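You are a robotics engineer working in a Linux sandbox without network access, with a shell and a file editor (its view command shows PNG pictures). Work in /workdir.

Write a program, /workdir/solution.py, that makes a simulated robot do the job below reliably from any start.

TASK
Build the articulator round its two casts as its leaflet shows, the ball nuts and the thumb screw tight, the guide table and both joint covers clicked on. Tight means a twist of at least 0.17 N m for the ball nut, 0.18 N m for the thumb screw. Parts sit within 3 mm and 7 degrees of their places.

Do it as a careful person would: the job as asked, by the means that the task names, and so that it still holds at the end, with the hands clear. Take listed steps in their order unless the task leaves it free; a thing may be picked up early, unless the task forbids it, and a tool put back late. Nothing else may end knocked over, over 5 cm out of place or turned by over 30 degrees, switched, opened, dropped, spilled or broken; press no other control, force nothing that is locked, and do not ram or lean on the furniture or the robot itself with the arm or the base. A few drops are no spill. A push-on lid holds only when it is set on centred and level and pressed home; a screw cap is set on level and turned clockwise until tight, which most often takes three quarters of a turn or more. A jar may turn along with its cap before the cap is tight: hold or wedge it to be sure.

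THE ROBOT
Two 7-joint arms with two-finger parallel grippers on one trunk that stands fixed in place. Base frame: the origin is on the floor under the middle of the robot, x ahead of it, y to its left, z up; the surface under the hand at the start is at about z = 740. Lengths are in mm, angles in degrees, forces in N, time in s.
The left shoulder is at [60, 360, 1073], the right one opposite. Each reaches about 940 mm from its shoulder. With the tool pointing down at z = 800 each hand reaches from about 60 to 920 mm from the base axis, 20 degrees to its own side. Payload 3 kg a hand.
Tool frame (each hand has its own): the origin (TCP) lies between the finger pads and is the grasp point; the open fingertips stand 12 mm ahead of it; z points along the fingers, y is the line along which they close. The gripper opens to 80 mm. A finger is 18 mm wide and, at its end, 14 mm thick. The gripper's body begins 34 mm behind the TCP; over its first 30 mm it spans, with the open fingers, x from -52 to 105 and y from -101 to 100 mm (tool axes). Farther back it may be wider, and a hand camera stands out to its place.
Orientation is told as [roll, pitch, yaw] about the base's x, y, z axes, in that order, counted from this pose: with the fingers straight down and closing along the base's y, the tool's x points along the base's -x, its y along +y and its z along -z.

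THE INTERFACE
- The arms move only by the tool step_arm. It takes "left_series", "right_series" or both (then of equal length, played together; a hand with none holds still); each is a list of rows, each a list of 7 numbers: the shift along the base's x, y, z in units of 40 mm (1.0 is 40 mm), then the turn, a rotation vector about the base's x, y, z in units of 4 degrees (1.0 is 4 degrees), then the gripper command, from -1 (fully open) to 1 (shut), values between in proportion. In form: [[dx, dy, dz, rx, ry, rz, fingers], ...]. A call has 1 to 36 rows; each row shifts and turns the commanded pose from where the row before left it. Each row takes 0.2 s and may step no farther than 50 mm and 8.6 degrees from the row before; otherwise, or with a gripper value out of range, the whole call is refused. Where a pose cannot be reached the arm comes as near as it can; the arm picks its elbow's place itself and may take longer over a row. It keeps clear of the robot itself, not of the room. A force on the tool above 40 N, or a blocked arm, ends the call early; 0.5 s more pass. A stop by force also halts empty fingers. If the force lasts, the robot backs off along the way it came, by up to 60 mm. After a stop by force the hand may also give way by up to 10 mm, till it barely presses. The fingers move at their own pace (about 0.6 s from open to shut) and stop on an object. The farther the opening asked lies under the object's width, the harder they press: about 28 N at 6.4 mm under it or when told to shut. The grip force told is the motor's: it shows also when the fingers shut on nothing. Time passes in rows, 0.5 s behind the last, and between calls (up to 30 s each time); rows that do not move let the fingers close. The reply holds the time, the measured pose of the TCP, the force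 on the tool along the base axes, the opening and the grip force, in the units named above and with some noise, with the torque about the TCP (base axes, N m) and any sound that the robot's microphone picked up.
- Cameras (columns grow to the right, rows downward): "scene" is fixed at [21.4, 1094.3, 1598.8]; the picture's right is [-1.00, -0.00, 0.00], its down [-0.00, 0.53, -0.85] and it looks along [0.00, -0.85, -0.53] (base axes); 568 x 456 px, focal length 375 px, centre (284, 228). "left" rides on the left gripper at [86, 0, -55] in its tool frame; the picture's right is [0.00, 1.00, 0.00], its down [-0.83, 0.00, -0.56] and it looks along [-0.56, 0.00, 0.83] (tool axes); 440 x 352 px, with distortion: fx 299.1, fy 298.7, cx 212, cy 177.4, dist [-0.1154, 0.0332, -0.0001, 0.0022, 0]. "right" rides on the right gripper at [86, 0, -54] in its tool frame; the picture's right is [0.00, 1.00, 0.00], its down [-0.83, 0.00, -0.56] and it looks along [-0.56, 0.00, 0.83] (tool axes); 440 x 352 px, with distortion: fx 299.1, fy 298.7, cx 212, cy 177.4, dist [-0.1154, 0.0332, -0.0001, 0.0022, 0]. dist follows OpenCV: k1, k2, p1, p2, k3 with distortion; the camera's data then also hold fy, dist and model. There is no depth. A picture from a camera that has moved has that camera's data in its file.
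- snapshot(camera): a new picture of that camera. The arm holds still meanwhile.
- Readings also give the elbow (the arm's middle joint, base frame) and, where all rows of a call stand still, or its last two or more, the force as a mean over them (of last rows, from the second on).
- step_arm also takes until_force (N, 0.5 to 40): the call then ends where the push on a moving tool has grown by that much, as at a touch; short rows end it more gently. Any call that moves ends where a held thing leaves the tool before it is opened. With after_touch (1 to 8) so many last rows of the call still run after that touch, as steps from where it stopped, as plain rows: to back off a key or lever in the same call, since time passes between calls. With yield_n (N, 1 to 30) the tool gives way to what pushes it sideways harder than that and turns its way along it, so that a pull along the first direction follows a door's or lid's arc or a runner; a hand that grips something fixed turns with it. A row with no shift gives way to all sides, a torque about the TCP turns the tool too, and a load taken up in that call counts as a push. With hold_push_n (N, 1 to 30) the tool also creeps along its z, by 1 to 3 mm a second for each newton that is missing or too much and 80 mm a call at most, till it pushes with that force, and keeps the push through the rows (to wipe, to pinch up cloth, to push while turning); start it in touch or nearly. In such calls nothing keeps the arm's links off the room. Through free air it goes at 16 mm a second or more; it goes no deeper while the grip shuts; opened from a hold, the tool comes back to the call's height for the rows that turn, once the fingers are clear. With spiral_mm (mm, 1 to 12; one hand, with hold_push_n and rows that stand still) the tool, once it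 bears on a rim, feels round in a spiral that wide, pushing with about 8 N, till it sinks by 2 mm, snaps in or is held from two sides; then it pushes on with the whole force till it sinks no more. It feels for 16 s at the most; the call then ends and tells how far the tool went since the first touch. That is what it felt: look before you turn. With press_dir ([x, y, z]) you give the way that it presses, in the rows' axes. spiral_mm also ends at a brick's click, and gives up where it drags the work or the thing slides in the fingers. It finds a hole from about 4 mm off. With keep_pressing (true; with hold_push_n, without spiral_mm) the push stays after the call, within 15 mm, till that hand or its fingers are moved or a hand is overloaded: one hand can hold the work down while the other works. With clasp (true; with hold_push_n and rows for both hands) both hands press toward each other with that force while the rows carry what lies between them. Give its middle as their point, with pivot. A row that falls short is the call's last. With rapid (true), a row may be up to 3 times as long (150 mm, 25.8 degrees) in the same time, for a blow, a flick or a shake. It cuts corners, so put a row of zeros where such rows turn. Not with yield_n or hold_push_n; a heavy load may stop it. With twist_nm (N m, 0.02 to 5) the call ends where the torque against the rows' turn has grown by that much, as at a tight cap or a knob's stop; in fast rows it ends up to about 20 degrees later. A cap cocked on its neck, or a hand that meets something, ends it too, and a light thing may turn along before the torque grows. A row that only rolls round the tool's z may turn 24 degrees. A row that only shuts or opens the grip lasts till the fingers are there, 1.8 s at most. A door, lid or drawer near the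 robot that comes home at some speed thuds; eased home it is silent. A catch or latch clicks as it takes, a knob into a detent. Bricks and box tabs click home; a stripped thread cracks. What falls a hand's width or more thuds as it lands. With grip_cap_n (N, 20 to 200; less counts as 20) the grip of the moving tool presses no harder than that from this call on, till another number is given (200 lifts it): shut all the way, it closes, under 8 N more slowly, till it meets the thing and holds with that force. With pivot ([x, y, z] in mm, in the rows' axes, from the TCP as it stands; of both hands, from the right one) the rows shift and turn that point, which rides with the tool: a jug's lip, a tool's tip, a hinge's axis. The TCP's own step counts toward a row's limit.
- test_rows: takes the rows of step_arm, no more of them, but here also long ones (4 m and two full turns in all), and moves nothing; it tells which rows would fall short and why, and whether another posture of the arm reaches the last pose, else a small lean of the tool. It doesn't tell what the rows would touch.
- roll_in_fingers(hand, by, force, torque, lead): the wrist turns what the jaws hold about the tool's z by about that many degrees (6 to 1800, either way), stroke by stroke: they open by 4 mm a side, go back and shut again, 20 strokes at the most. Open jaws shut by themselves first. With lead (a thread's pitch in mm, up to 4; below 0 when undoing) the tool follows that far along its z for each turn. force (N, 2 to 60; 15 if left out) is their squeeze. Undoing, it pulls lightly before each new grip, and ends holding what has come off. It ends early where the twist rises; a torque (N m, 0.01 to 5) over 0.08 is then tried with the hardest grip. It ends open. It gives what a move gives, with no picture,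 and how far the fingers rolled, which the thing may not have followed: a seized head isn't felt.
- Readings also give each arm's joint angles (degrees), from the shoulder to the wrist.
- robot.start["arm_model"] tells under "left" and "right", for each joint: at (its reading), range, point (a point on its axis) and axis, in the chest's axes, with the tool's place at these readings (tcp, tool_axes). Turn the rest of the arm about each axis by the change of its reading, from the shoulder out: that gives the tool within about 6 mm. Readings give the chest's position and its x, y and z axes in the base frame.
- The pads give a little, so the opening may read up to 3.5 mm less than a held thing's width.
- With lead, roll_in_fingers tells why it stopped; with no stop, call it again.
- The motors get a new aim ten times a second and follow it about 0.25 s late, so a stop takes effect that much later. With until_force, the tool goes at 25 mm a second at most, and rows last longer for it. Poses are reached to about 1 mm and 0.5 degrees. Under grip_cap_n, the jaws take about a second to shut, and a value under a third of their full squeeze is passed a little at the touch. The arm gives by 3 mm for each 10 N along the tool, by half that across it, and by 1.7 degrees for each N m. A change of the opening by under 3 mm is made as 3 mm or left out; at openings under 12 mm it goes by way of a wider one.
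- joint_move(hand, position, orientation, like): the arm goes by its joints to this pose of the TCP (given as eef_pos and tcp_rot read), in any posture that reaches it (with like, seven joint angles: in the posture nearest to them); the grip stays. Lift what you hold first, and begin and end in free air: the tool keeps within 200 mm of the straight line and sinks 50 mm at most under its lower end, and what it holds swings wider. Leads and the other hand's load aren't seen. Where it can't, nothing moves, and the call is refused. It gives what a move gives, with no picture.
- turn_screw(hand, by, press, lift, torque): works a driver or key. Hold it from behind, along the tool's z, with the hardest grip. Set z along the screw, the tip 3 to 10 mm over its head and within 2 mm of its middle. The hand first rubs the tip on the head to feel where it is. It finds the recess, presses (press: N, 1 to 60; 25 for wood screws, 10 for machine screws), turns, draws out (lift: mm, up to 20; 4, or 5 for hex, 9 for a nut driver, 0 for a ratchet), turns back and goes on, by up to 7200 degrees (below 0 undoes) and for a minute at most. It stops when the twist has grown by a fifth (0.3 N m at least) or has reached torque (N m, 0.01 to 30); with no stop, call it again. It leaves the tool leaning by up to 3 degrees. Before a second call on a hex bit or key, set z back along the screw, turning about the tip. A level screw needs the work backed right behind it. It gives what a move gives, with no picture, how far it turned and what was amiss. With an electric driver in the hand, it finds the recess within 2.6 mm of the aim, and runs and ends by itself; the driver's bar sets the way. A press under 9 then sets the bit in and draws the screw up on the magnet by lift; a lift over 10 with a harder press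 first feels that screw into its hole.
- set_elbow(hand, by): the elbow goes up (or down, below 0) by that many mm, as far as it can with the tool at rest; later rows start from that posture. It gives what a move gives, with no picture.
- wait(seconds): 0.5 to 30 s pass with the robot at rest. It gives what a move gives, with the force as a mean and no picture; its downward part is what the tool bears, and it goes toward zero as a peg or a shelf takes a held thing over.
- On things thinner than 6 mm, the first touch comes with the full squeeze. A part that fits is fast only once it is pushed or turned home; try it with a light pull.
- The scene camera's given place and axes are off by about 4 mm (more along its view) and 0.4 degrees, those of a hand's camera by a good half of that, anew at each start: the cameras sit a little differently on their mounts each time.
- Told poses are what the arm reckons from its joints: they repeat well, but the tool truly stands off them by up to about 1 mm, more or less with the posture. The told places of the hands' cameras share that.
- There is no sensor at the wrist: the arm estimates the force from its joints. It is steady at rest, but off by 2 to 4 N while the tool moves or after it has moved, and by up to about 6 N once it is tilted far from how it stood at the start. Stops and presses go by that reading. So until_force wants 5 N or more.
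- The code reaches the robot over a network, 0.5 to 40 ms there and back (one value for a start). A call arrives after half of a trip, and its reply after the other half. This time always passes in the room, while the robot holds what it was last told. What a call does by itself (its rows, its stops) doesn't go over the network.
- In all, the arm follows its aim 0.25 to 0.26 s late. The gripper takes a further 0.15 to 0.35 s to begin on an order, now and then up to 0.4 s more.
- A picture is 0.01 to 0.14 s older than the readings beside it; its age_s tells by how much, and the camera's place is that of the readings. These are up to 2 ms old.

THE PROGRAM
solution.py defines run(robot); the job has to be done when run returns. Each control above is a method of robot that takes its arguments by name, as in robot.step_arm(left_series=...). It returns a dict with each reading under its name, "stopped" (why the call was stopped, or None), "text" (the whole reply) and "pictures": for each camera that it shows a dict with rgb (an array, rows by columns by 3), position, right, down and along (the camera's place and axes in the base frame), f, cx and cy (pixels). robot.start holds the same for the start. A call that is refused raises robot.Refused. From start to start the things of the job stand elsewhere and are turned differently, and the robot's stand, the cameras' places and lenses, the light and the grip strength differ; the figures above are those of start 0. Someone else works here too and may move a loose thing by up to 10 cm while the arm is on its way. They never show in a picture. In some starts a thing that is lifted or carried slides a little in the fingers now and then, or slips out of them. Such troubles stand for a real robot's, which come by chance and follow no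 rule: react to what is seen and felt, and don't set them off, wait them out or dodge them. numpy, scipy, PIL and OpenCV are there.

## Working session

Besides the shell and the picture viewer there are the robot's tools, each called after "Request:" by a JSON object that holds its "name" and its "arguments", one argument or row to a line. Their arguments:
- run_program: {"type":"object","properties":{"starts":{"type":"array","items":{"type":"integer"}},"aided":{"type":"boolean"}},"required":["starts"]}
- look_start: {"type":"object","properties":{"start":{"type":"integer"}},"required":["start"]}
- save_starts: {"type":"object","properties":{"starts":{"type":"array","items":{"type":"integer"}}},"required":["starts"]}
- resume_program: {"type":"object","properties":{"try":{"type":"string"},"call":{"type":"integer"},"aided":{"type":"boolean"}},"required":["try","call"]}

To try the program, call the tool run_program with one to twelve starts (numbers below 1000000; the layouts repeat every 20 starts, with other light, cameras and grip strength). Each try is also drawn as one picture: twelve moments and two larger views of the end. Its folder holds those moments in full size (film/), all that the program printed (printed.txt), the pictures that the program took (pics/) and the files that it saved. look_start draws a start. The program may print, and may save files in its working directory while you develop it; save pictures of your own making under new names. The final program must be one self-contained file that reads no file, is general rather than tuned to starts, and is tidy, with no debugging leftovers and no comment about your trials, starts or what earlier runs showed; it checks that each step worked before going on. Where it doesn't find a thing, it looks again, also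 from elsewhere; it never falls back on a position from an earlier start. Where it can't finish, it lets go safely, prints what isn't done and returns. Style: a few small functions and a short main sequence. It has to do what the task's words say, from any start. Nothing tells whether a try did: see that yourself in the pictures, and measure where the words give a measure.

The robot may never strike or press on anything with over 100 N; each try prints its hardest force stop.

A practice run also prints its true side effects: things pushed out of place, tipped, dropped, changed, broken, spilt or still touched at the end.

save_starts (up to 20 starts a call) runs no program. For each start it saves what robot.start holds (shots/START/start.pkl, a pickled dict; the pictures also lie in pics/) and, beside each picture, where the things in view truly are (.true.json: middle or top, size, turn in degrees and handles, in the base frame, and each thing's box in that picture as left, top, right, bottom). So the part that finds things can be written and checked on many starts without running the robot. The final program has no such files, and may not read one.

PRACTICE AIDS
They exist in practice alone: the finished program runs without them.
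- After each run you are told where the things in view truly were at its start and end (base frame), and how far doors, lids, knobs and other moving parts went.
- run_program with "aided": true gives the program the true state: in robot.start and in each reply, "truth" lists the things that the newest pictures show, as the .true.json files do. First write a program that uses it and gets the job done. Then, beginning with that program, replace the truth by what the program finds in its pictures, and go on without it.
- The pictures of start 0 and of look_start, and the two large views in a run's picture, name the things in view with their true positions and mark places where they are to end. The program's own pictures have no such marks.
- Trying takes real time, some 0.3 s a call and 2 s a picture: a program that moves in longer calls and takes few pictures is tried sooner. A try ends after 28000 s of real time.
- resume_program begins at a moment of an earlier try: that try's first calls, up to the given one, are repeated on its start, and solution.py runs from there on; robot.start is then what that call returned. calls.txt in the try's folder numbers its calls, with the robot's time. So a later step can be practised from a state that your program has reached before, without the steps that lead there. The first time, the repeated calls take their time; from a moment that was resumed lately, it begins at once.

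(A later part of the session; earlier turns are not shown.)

Request:
{"name": "run_program", "arguments": {
  "starts": [0,1,2,3,4,5,6,7,8,9],
  "aided": true
}}

```text
start 0: the program ran to its end; ended at 63 s after 47 calls; force stops 0; side effects: none; picture: runs/008_start0/film.png
truly, at the start (base frame, mm): lower articulator frame middle [580.0, -136.0, 791.0], turned -94.0 degrees; articulator pillar middle [725.0, -296.0, 799.0], turned -88.0 degrees; articulator pillar middle [727.0, -345.0, 799.0], turned -88.0 degrees; articulator crossbar middle [670.0, 45.0, 745.0], turned -90.0 degrees; lower mounting plate middle [435.0, -67.0, 747.0], turned -177.0 degrees; mounted lower cast middle [638.0, -301.0, 757.0], turned -43.0 degrees; wax bite record middle [806.0, -395.0, 744.0], turned 76.0 degrees; mounted upper cast middle [580.0, -400.0, 759.0], turned -100.0 degrees; upper mounting plate middle [531.0, -266.0, 745.0], turned -64.0 degrees; upper articulator frame middle [552.0, 65.0, 745.0], turned -98.0 degrees; incisal pin middle [727.0, -394.0, 804.0], turned -88.0 degrees; ball nut middle [330.0, 67.0, 752.0], turned -117.0 degrees; ball nut middle [440.0, -232.0, 752.0], turned 10.0 degrees; incisal guide table middle [732.0, 74.0, 749.0], turned 179.0 degrees; thumb screw middle [638.0, -19.0, 750.0], turned -21.0 degrees; joint cover middle [365.0, -50.0, 747.0], turned 88.0 degrees
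truly, at the end (base frame, mm): lower articulator frame middle [580.0, -136.0, 791.0], turned -94.0 degrees; articulator pillar middle [725.0, -296.0, 799.0], turned -88.0 degrees; articulator crossbar middle [670.0, 45.0, 745.0], turned -90.0 degrees; lower mounting plate middle [435.0, -67.0, 747.0], turned -177.0 degrees; mounted lower cast middle [638.0, -301.0, 757.0], turned -43.0 degrees; wax bite record middle [806.0, -395.0, 744.0], turned 76.0 degrees; mounted upper cast middle [580.0, -400.0, 759.0], turned -100.0 degrees; upper mounting plate middle [531.0, -266.0, 745.0], turned -64.0 degrees; upper articulator frame middle [552.0, 65.0, 745.0], turned -98.0 degrees; ball nut middle [330.0, 67.0, 752.0], turned -117.0 degrees; ball nut middle [440.0, -232.0, 752.0], turned 10.0 degrees; thumb screw middle [638.0, -19.0, 750.0], turned -21.0 degrees; joint cover middle [365.0, -50.0, 747.0], turned 88.0 degrees; joint cover middle [425.0, 70.0, 747.0], turned 86.0 degrees; lower flask half middle [495.0, -603.0, 755.0], turned -90.0 degrees; bridge mould middle [495.0, -500.0, 753.0], turned -90.0 degrees
short right [563. -90. 895.] [563.4 -91.9 896.2]
short left [ 563. -182.  895.] [ 564.1 -180.3  894.9]
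real 45.27272272109985

start 1: the program ran to its end; ended at 61 s after 47 calls; force stops 0; side effects: none; picture: runs/008_start1/film.png
truly, at the start (base frame, mm): lower articulator frame middle [574.0, 21.0, 791.0], turned 88.0 degrees; articulator pillar middle [671.0, -160.0, 799.0], turned -91.0 degrees; articulator pillar middle [671.0, -210.0, 799.0], turned -91.0 degrees; articulator crossbar middle [681.0, 195.0, 745.0], turned -87.0 degrees; lower mounting plate middle [403.0, 4.0, 747.0], turned 25.0 degrees; mounted lower cast middle [521.0, -115.0, 757.0], turned 27.0 degrees; wax bite record middle [727.0, -78.0, 744.0], turned -77.0 degrees; mounted upper cast middle [503.0, -256.0, 759.0], turned 42.0 degrees; upper mounting plate middle [373.0, -199.0, 745.0], turned -167.0 degrees; upper articulator frame middle [556.0, 197.0, 745.0], turned -92.0 degrees; incisal pin middle [670.0, -259.0, 804.0], turned -91.0 degrees; ball nut middle [368.0, 146.0, 752.0], turned -20.0 degrees; ball nut middle [743.0, 10.0, 752.0], turned 173.0 degrees; incisal guide table middle [672.0, -93.0, 749.0], turned -89.0 degrees; thumb screw middle [830.0, -253.0, 758.0], turned 0.0 degrees; joint cover middle [627.0, 306.0, 747.0], turned -119.0 degrees
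truly, at the end (base frame, mm): lower articulator frame middle [574.0, 21.0, 791.0], turned 88.0 degrees; articulator pillar middle [671.0, -160.0, 799.0], turned -91.0 degrees; articulator pillar middle [671.0, -210.0, 799.0], turned -91.0 degrees; articulator crossbar middle [681.0, 195.0, 745.0], turned -87.0 degrees; lower mounting plate middle [403.0, 4.0, 747.0], turned 25.0 degrees; mounted lower cast middle [521.0, -115.0, 757.0], turned 27.0 degrees; wax bite record middle [727.0, -78.0, 744.0], turned -77.0 degrees; mounted upper cast middle [503.0, -256.0, 759.0], turned 42.0 degrees; upper mounting plate middle [373.0, -199.0, 745.0], turned -167.0 degrees; upper articulator frame middle [556.0, 197.0, 745.0], turned -92.0 degrees; incisal pin middle [670.0, -259.0, 804.0], turned -91.0 degrees; ball nut middle [368.0, 146.0, 752.0], turned -20.0 degrees; ball nut middle [743.0, 10.0, 752.0], turned 173.0 degrees; incisal guide table middle [672.0, -93.0, 749.0], turned -89.0 degrees; thumb screw middle [830.0, -253.0, 758.0], turned 0.0 degrees; joint cover middle [432.0, 94.0, 747.0], turned 67.0 degrees
short right [ 400 -600 1040] [ 510.9 -289.9  968.6]
short left [435. 240. 969.] [433.3 241.8 968. ]
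short left [557. -25. 895.] [557.8 -23.1 895.9]
short left [ 400  520 1040] [508.2 275.4 970. ]
real 46.18396782875061

start 2: the program ran to its end; ended at 62 s after 47 calls; force stops 0; side effects: none; picture: runs/008_start2/film.png
truly, at the start (base frame, mm): lower articulator frame middle [579.0, -75.0, 791.0], turned -91.0 degrees; articulator pillar middle [717.0, -224.0, 799.0], turned -105.0 degrees; articulator pillar middle [704.0, -272.0, 799.0], turned -105.0 degrees; articulator crossbar middle [641.0, 124.0, 745.0], turned -91.0 degrees; lower mounting plate middle [391.0, -161.0, 747.0], turned 122.0 degrees; mounted lower cast middle [320.0, -299.0, 757.0], turned 149.0 degrees; wax bite record middle [714.0, -139.0, 744.0], turned 76.0 degrees; mounted upper cast middle [587.0, -199.0, 759.0], turned -93.0 degrees; upper mounting plate middle [445.0, -267.0, 745.0], turned 30.0 degrees; upper articulator frame middle [531.0, 102.0, 745.0], turned -92.0 degrees; incisal pin middle [691.0, -319.0, 804.0], turned -105.0 degrees; ball nut middle [410.0, -44.0, 752.0], turned -25.0 degrees; ball nut middle [386.0, 88.0, 752.0], turned 131.0 degrees; incisal guide table middle [440.0, -107.0, 749.0], turned 36.0 degrees; thumb screw middle [419.0, 150.0, 758.0], turned -179.0 degrees; joint cover middle [703.0, 141.0, 747.0], turned 167.0 degrees
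truly, at the end (base frame, mm): lower articulator frame middle [579.0, -75.0, 791.0], turned -91.0 degrees; articulator pillar middle [717.0, -224.0, 799.0], turned -105.0 degrees; articulator pillar middle [704.0, -272.0, 799.0], turned -105.0 degrees; articulator crossbar middle [641.0, 124.0, 745.0], turned -91.0 degrees; lower mounting plate middle [391.0, -161.0, 747.0], turned 122.0 degrees; mounted lower cast middle [320.0, -299.0, 757.0], turned 149.0 degrees; wax bite record middle [714.0, -139.0, 744.0], turned 76.0 degrees; mounted upper cast middle [587.0, -199.0, 759.0], turned -93.0 degrees; upper mounting plate middle [445.0, -267.0, 745.0], turned 30.0 degrees; upper articulator frame middle [531.0, 102.0, 745.0], turned -92.0 degrees; incisal pin middle [691.0, -319.0, 804.0], turned -105.0 degrees; ball nut middle [410.0, -44.0, 752.0], turned -25.0 degrees; ball nut middle [386.0, 88.0, 752.0], turned 131.0 degrees; incisal guide table middle [440.0, -107.0, 749.0], turned 36.0 degrees; thumb screw middle [419.0, 150.0, 758.0], turned -179.0 degrees; joint cover middle [703.0, 141.0, 747.0], turned 167.0 degrees
short right [562. -29. 895.] [562.  -31.1 895.5]
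real 40.49550938606262

start 3: the program ran to its end; ended at 60 s after 47 calls; force stops 0; side effects: none; picture: runs/008_start3/film.png
truly, at the start (base frame, mm): lower articulator frame middle [573.0, -76.0, 791.0], turned -86.0 degrees; articulator pillar middle [731.0, -237.0, 799.0], turned -90.0 degrees; articulator pillar middle [731.0, -287.0, 799.0], turned -90.0 degrees; articulator crossbar middle [659.0, 88.0, 745.0], turned -94.0 degrees; lower mounting plate middle [616.0, -311.0, 747.0], turned 50.0 degrees; mounted lower cast middle [612.0, -205.0, 757.0], turned 103.0 degrees; wax bite record middle [709.0, -159.0, 744.0], turned -84.0 degrees; upper mounting plate middle [463.0, -254.0, 745.0], turned 74.0 degrees; upper articulator frame middle [542.0, 158.0, 745.0], turned 176.0 degrees; incisal pin middle [730.0, -336.0, 804.0], turned -90.0 degrees; ball nut middle [751.0, 176.0, 752.0], turned -134.0 degrees; incisal guide table middle [731.0, -184.0, 755.0], turned 140.0 degrees; thumb screw middle [403.0, 90.0, 758.0], turned 138.0 degrees; joint cover middle [724.0, -82.0, 747.0], turned -116.0 degrees; pillar rack middle [731.0, -287.0, 763.0], turned -90.0 degrees; bridge mould middle [582.0, -400.0, 753.0], turned -90.0 degrees
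truly, at the end (base frame, mm): lower articulator frame middle [573.0, -76.0, 791.0], turned -86.0 degrees; articulator pillar middle [731.0, -237.0, 799.0], turned -90.0 degrees; articulator pillar middle [731.0, -287.0, 799.0], turned -90.0 degrees; articulator crossbar middle [659.0, 88.0, 745.0], turned -94.0 degrees; lower mounting plate middle [616.0, -311.0, 747.0], turned 50.0 degrees; mounted lower cast middle [612.0, -205.0, 757.0], turned 103.0 degrees; wax bite record middle [709.0, -159.0, 744.0], turned -84.0 degrees; mounted upper cast middle [346.0, -159.0, 759.0], turned 44.0 degrees; upper mounting plate middle [463.0, -254.0, 745.0], turned 74.0 degrees; upper articulator frame middle [542.0, 158.0, 745.0], turned 176.0 degrees; incisal guide table middle [731.0, -184.0, 755.0], turned 140.0 degrees; thumb screw middle [403.0, 90.0, 758.0], turned 138.0 degrees; joint cover middle [434.0, -94.0, 747.0], turned 3.0 degrees; numbered cast base middle [690.0, 340.0, 757.0], turned -90.0 degrees; lower flask half middle [495.0, -503.0, 755.0], turned -90.0 degrees; flask clamp base middle [550.0, -655.0, 771.0], turned -90.0 degrees
short left [586. -76. 865.] [585.2 -77.8 866.1]
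short left [ 400  520 1040] [500.7 242.3 972.8]
real 43.01922130584717

start 4: the program ran to its end; ended at 61 s after 47 calls; force stops 0; side effects: none; picture: runs/008_start4/film.png
truly, at the start (base frame, mm): lower articulator frame middle [581.0, -52.0, 791.0], turned -94.0 degrees; articulator pillar middle [680.0, -227.0, 799.0], turned -94.0 degrees; articulator pillar middle [677.0, -277.0, 799.0], turned -94.0 degrees; articulator crossbar middle [661.0, 125.0, 745.0], turned -87.0 degrees; lower mounting plate middle [727.0, -106.0, 747.0], turned -133.0 degrees; mounted lower cast middle [585.0, -194.0, 757.0], turned -74.0 degrees; wax bite record middle [430.0, 10.0, 744.0], turned 138.0 degrees; mounted upper cast middle [571.0, -293.0, 759.0], turned -97.0 degrees; upper mounting plate middle [481.0, -297.0, 745.0], turned -141.0 degrees; upper articulator frame middle [541.0, 161.0, 745.0], turned -90.0 degrees; incisal pin middle [673.0, -325.0, 804.0], turned -94.0 degrees; ball nut middle [281.0, 144.0, 752.0], turned 43.0 degrees; ball nut middle [437.0, -89.0, 752.0], turned -42.0 degrees; incisal guide table middle [692.0, 188.0, 749.0], turned -126.0 degrees; thumb screw middle [768.0, 130.0, 758.0], turned -33.0 degrees; joint cover middle [403.0, 123.0, 747.0], turned 119.0 degrees
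truly, at the end (base frame, mm): lower articulator frame middle [581.0, -52.0, 791.0], turned -94.0 degrees; articulator pillar middle [680.0, -227.0, 799.0], turned -94.0 degrees; articulator pillar middle [677.0, -277.0, 799.0], turned -94.0 degrees; articulator crossbar middle [661.0, 125.0, 745.0], turned -87.0 degrees; lower mounting plate middle [727.0, -106.0, 747.0], turned -133.0 degrees; mounted lower cast middle [585.0, -194.0, 757.0], turned -74.0 degrees; wax bite record middle [430.0, 10.0, 744.0], turned 138.0 degrees; mounted upper cast middle [571.0, -293.0, 759.0], turned -97.0 degrees; upper mounting plate middle [481.0, -297.0, 745.0], turned -141.0 degrees; upper articulator frame middle [541.0, 161.0, 745.0], turned -90.0 degrees; incisal pin middle [673.0, -325.0, 804.0], turned -94.0 degrees; ball nut middle [281.0, 144.0, 752.0], turned 43.0 degrees; ball nut middle [437.0, -89.0, 752.0], turned -42.0 degrees; incisal guide table middle [692.0, 188.0, 749.0], turned -126.0 degrees; thumb screw middle [768.0, 130.0, 758.0], turned -33.0 degrees; joint cover middle [403.0, 123.0, 747.0], turned 119.0 degrees
short right [ 400 -600 1040] [ 519.8 -314.8  965.7]
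short left [564. -98. 895.] [564.7 -96.4 896.7]
real 46.82704138755798

start 5: the program ran to its end; ended at 64 s after 47 calls; force stops 0; side effects: none; picture: runs/008_start5/film.png
truly, at the start (base frame, mm): lower articulator frame middle [687.0, -75.0, 791.0], turned -89.0 degrees; articulator pillar middle [815.0, -268.0, 799.0], turned -97.0 degrees; articulator pillar middle [810.0, -318.0, 799.0], turned -97.0 degrees; articulator crossbar middle [770.0, 95.0, 745.0], turned -90.0 degrees; lower mounting plate middle [543.0, -188.0, 747.0], turned -47.0 degrees; mounted lower cast middle [706.0, -210.0, 757.0], turned 149.0 degrees; wax bite record middle [830.0, -175.0, 744.0], turned -168.0 degrees; mounted upper cast middle [695.0, -339.0, 759.0], turned -85.0 degrees; upper mounting plate middle [520.0, -304.0, 745.0], turned 105.0 degrees; upper articulator frame middle [652.0, 127.0, 745.0], turned -96.0 degrees; incisal pin middle [804.0, -366.0, 804.0], turned -97.0 degrees; ball nut middle [393.0, 18.0, 752.0], turned -53.0 degrees; ball nut middle [479.0, 26.0, 752.0], turned 101.0 degrees; incisal guide table middle [831.0, -103.0, 749.0], turned -139.0 degrees; thumb screw middle [833.0, 220.0, 758.0], turned 93.0 degrees; joint cover middle [401.0, 84.0, 747.0], turned 95.0 degrees
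truly, at the end (base frame, mm): lower articulator frame middle [687.0, -75.0, 791.0], turned -89.0 degrees; articulator pillar middle [815.0, -268.0, 799.0], turned -97.0 degrees; articulator pillar middle [810.0, -318.0, 799.0], turned -97.0 degrees; articulator crossbar middle [770.0, 95.0, 745.0], turned -90.0 degrees; lower mounting plate middle [543.0, -188.0, 747.0], turned -47.0 degrees; mounted lower cast middle [706.0, -210.0, 757.0], turned 149.0 degrees; wax bite record middle [830.0, -175.0, 744.0], turned -168.0 degrees; mounted upper cast middle [695.0, -339.0, 759.0], turned -85.0 degrees; upper mounting plate middle [520.0, -304.0, 745.0], turned 105.0 degrees; upper articulator frame middle [652.0, 127.0, 745.0], turned -96.0 degrees; incisal pin middle [804.0, -366.0, 804.0], turned -97.0 degrees; ball nut middle [393.0, 18.0, 752.0], turned -53.0 degrees; ball nut middle [479.0, 26.0, 752.0], turned 101.0 degrees; incisal guide table middle [831.0, -103.0, 749.0], turned -139.0 degrees; joint cover middle [401.0, 84.0, 747.0], turned 95.0 degrees; joint cover middle [560.0, 16.0, 747.0], turned -4.0 degrees
short left [ 670. -121.  895.] [ 671.1 -118.3  894.4]
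short left [700. -75. 865.] [681.1 -75.9 868.5]
real 43.621217250823975

start 6: the program ran to its end; ended at 56 s after 47 calls; force stops 0; side effects: none; picture: runs/008_start6/film.png
truly, at the start (base frame, mm): lower articulator frame middle [573.0, -103.0, 791.0], turned -92.0 degrees; articulator pillar middle [721.0, -284.0, 799.0], turned -80.0 degrees; articulator pillar middle [730.0, -334.0, 799.0], turned -80.0 degrees; articulator crossbar middle [659.0, 149.0, 745.0], turned -93.0 degrees; lower mounting plate middle [446.0, -314.0, 747.0], turned 145.0 degrees; mounted lower cast middle [634.0, -233.0, 757.0], turned -93.0 degrees; wax bite record middle [724.0, -184.0, 744.0], turned -80.0 degrees; mounted upper cast middle [584.0, -327.0, 759.0], turned -78.0 degrees; upper mounting plate middle [373.0, -162.0, 745.0], turned -83.0 degrees; upper articulator frame middle [537.0, 79.0, 745.0], turned 86.0 degrees; incisal pin middle [738.0, -382.0, 804.0], turned -80.0 degrees; ball nut middle [408.0, -29.0, 752.0], turned -48.0 degrees; incisal guide table middle [645.0, 22.0, 749.0], turned -105.0 degrees; thumb screw middle [722.0, -116.0, 758.0], turned -81.0 degrees; joint cover middle [724.0, 152.0, 747.0], turned -159.0 degrees; joint cover middle [417.0, 39.0, 747.0], turned 138.0 degrees
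truly, at the end (base frame, mm): lower articulator frame middle [573.0, -103.0, 791.0], turned -92.0 degrees; articulator pillar middle [721.0, -284.0, 799.0], turned -80.0 degrees; articulator pillar middle [730.0, -334.0, 799.0], turned -80.0 degrees; articulator crossbar middle [659.0, 149.0, 745.0], turned -93.0 degrees; lower mounting plate middle [446.0, -314.0, 747.0], turned 145.0 degrees; mounted lower cast middle [634.0, -233.0, 757.0], turned -93.0 degrees; wax bite record middle [724.0, -184.0, 744.0], turned -80.0 degrees; mounted upper cast middle [584.0, -327.0, 759.0], turned -78.0 degrees; upper mounting plate middle [373.0, -162.0, 745.0], turned -83.0 degrees; upper articulator frame middle [537.0, 79.0, 745.0], turned 86.0 degrees; incisal pin middle [738.0, -382.0, 804.0], turned -80.0 degrees; ball nut middle [408.0, -29.0, 752.0], turned -48.0 degrees; ball nut middle [366.0, -83.0, 752.0], turned -142.0 degrees; incisal guide table middle [645.0, 22.0, 749.0], turned -105.0 degrees; thumb screw middle [722.0, -116.0, 758.0], turned -81.0 degrees; joint cover middle [724.0, 152.0, 747.0], turned -159.0 degrees
short left [ 622. -103.  895.] [ 621.5 -104.7  894.5]
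short left [ 400  520 1040] [501.7 233.1 973.4]
real 43.357043504714966

start 7: the program ran to its end; ended at 58 s after 47 calls; force stops 0; side effects: none; picture: runs/008_start7/film.png
truly, at the start (base frame, mm): lower articulator frame middle [581.0, -39.0, 791.0], turned -88.0 degrees; articulator pillar middle [719.0, -206.0, 799.0], turned -91.0 degrees; articulator pillar middle [718.0, -256.0, 799.0], turned -91.0 degrees; articulator crossbar middle [671.0, 166.0, 745.0], turned -88.0 degrees; lower mounting plate middle [361.0, -41.0, 747.0], turned 118.0 degrees; mounted lower cast middle [501.0, -204.0, 757.0], turned 32.0 degrees; wax bite record middle [713.0, -131.0, 744.0], turned -84.0 degrees; upper mounting plate middle [619.0, -212.0, 745.0], turned -137.0 degrees; upper articulator frame middle [551.0, 143.0, 745.0], turned -92.0 degrees; incisal pin middle [717.0, -304.0, 804.0], turned -91.0 degrees; ball nut middle [347.0, 178.0, 752.0], turned 3.0 degrees; ball nut middle [349.0, 87.0, 752.0], turned 176.0 degrees; incisal guide table middle [726.0, -103.0, 755.0], turned -41.0 degrees; thumb screw middle [583.0, 191.0, 758.0], turned 96.0 degrees; joint cover middle [479.0, 230.0, 747.0], turned -83.0 degrees; pillar rack middle [718.0, -256.0, 763.0], turned -91.0 degrees
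truly, at the end (base frame, mm): lower articulator frame middle [581.0, -39.0, 791.0], turned -88.0 degrees; articulator pillar middle [719.0, -206.0, 799.0], turned -91.0 degrees; articulator pillar middle [718.0, -256.0, 799.0], turned -91.0 degrees; articulator crossbar middle [671.0, 166.0, 745.0], turned -88.0 degrees; lower mounting plate middle [361.0, -41.0, 747.0], turned 118.0 degrees; mounted lower cast middle [501.0, -204.0, 757.0], turned 32.0 degrees; wax bite record middle [713.0, -131.0, 744.0], turned -84.0 degrees; mounted upper cast middle [408.0, -351.0, 759.0], turned -58.0 degrees; upper mounting plate middle [619.0, -212.0, 745.0], turned -137.0 degrees; upper articulator frame middle [551.0, 143.0, 745.0], turned -92.0 degrees; incisal pin middle [717.0, -304.0, 804.0], turned -91.0 degrees; ball nut middle [347.0, 178.0, 752.0], turned 3.0 degrees; ball nut middle [349.0, 87.0, 752.0], turned 176.0 degrees; incisal guide table middle [726.0, -103.0, 755.0], turned -41.0 degrees; joint cover middle [479.0, 230.0, 747.0], turned -83.0 degrees; joint cover middle [434.0, -119.0, 747.0], turned -110.0 degrees
short right [ 400 -600 1040] [ 518.1 -309.4  966.2]
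short left [564. -85. 895.] [564.  -82.8 894.9]
short left [ 400  520 1040] [508.  253.4 971.6]
real 44.89539933204651

start 8: the program ran to its end; ended at 59 s after 47 calls; force stops 0; side effects: none; picture: runs/008_start8/film.png
truly, at the start (base frame, mm): lower articulator frame middle [578.0, 10.0, 791.0], turned -90.0 degrees; articulator pillar middle [725.0, -170.0, 799.0], turned -90.0 degrees; articulator pillar middle [725.0, -220.0, 799.0], turned -90.0 degrees; articulator crossbar middle [672.0, 225.0, 745.0], turned -91.0 degrees; lower mounting plate middle [393.0, -47.0, 747.0], turned -34.0 degrees; mounted lower cast middle [558.0, -120.0, 757.0], turned 99.0 degrees; wax bite record middle [714.0, -23.0, 744.0], turned -119.0 degrees; mounted upper cast middle [567.0, -260.0, 759.0], turned 17.0 degrees; upper mounting plate middle [447.0, -231.0, 745.0], turned -49.0 degrees; upper articulator frame middle [540.0, 238.0, 745.0], turned -76.0 degrees; incisal pin middle [725.0, -269.0, 804.0], turned -90.0 degrees; ball nut middle [703.0, -108.0, 752.0], turned -79.0 degrees; incisal guide table middle [631.0, 270.0, 749.0], turned -120.0 degrees; thumb screw middle [475.0, 281.0, 758.0], turned -10.0 degrees; joint cover middle [603.0, 115.0, 747.0], turned 109.0 degrees; pillar rack middle [725.0, -220.0, 763.0], turned -90.0 degrees
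truly, at the end (base frame, mm): lower articulator frame middle [578.0, 10.0, 791.0], turned -90.0 degrees; articulator crossbar middle [672.0, 225.0, 745.0], turned -91.0 degrees; lower mounting plate middle [393.0, -47.0, 747.0], turned -34.0 degrees; mounted lower cast middle [558.0, -120.0, 757.0], turned 99.0 degrees; wax bite record middle [714.0, -23.0, 744.0], turned -119.0 degrees; mounted upper cast middle [567.0, -260.0, 759.0], turned 17.0 degrees; upper mounting plate middle [447.0, -231.0, 745.0], turned -49.0 degrees; upper articulator frame middle [540.0, 238.0, 745.0], turned -76.0 degrees; ball nut middle [338.0, 93.0, 752.0], turned 16.0 degrees; ball nut middle [703.0, -108.0, 752.0], turned -79.0 degrees; thumb screw middle [475.0, 281.0, 758.0], turned -10.0 degrees; joint cover middle [603.0, 115.0, 747.0], turned 109.0 degrees; joint cover middle [369.0, -125.0, 747.0], turned -19.0 degrees; bridge mould middle [495.0, -350.0, 753.0], turned -90.0 degrees; bridge mould middle [582.0, -350.0, 753.0], turned -90.0 degrees; lower flask half middle [495.0, -453.0, 755.0], turned -90.0 degrees
short right [ 400 -600 1040] [ 513.2 -293.3  967.8]
short left [ 400  520 1040] [510.3 270.9 968.1]
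real 40.555119037628174

start 9: the program ran to its end; ended at 59 s after 47 calls; force stops 0; side effects: none; picture: runs/008_start9/film.png
truly, at the start (base frame, mm): lower articulator frame middle [577.0, -204.0, 791.0], turned -82.0 degrees; articulator pillar middle [725.0, -386.0, 799.0], turned -89.0 degrees; articulator pillar middle [726.0, -436.0, 799.0], turned -89.0 degrees; articulator crossbar middle [672.0, 3.0, 745.0], turned -92.0 degrees; lower mounting plate middle [315.0, -389.0, 747.0], turned 170.0 degrees; mounted lower cast middle [614.0, -334.0, 757.0], turned -9.0 degrees; wax bite record middle [419.0, -256.0, 744.0], turned 133.0 degrees; mounted upper cast middle [623.0, -453.0, 759.0], turned -54.0 degrees; upper mounting plate middle [517.0, -385.0, 745.0], turned 1.0 degrees; upper articulator frame middle [489.0, 99.0, 745.0], turned 161.0 degrees; incisal pin middle [727.0, -485.0, 804.0], turned -89.0 degrees; ball nut middle [441.0, -108.0, 752.0], turned 7.0 degrees; ball nut middle [371.0, -140.0, 752.0], turned -165.0 degrees; incisal guide table middle [555.0, -57.0, 749.0], turned 145.0 degrees; thumb screw middle [610.0, -119.0, 758.0], turned -87.0 degrees; joint cover middle [722.0, 86.0, 747.0], turned 97.0 degrees
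truly, at the end (base frame, mm): lower articulator frame middle [577.0, -204.0, 791.0], turned -82.0 degrees; articulator pillar middle [725.0, -386.0, 799.0], turned -89.0 degrees; articulator pillar middle [726.0, -436.0, 799.0], turned -89.0 degrees; articulator crossbar middle [672.0, 3.0, 745.0], turned -92.0 degrees; lower mounting plate middle [315.0, -389.0, 747.0], turned 170.0 degrees; mounted lower cast middle [614.0, -334.0, 757.0], turned -9.0 degrees; wax bite record middle [419.0, -256.0, 744.0], turned 133.0 degrees; mounted upper cast middle [623.0, -453.0, 759.0], turned -54.0 degrees; upper mounting plate middle [517.0, -385.0, 745.0], turned 1.0 degrees; upper articulator frame middle [489.0, 99.0, 745.0], turned 161.0 degrees; incisal pin middle [727.0, -485.0, 804.0], turned -89.0 degrees; ball nut middle [441.0, -108.0, 752.0], turned 7.0 degrees; ball nut middle [371.0, -140.0, 752.0], turned -165.0 degrees; incisal guide table middle [555.0, -57.0, 749.0], turned 145.0 degrees; thumb screw middle [610.0, -119.0, 758.0], turned -87.0 degrees; joint cover middle [722.0, 86.0, 747.0], turned 97.0 degrees
short right [ 400 -600 1040] [ 398.1 -599.6 1041.6]
short left [ 590. -204.  865.] [ 575.9 -204.1  868.5]
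short left [ 400  520 1040] [499.5 200.6 976.8]
real 42.59924578666687
```

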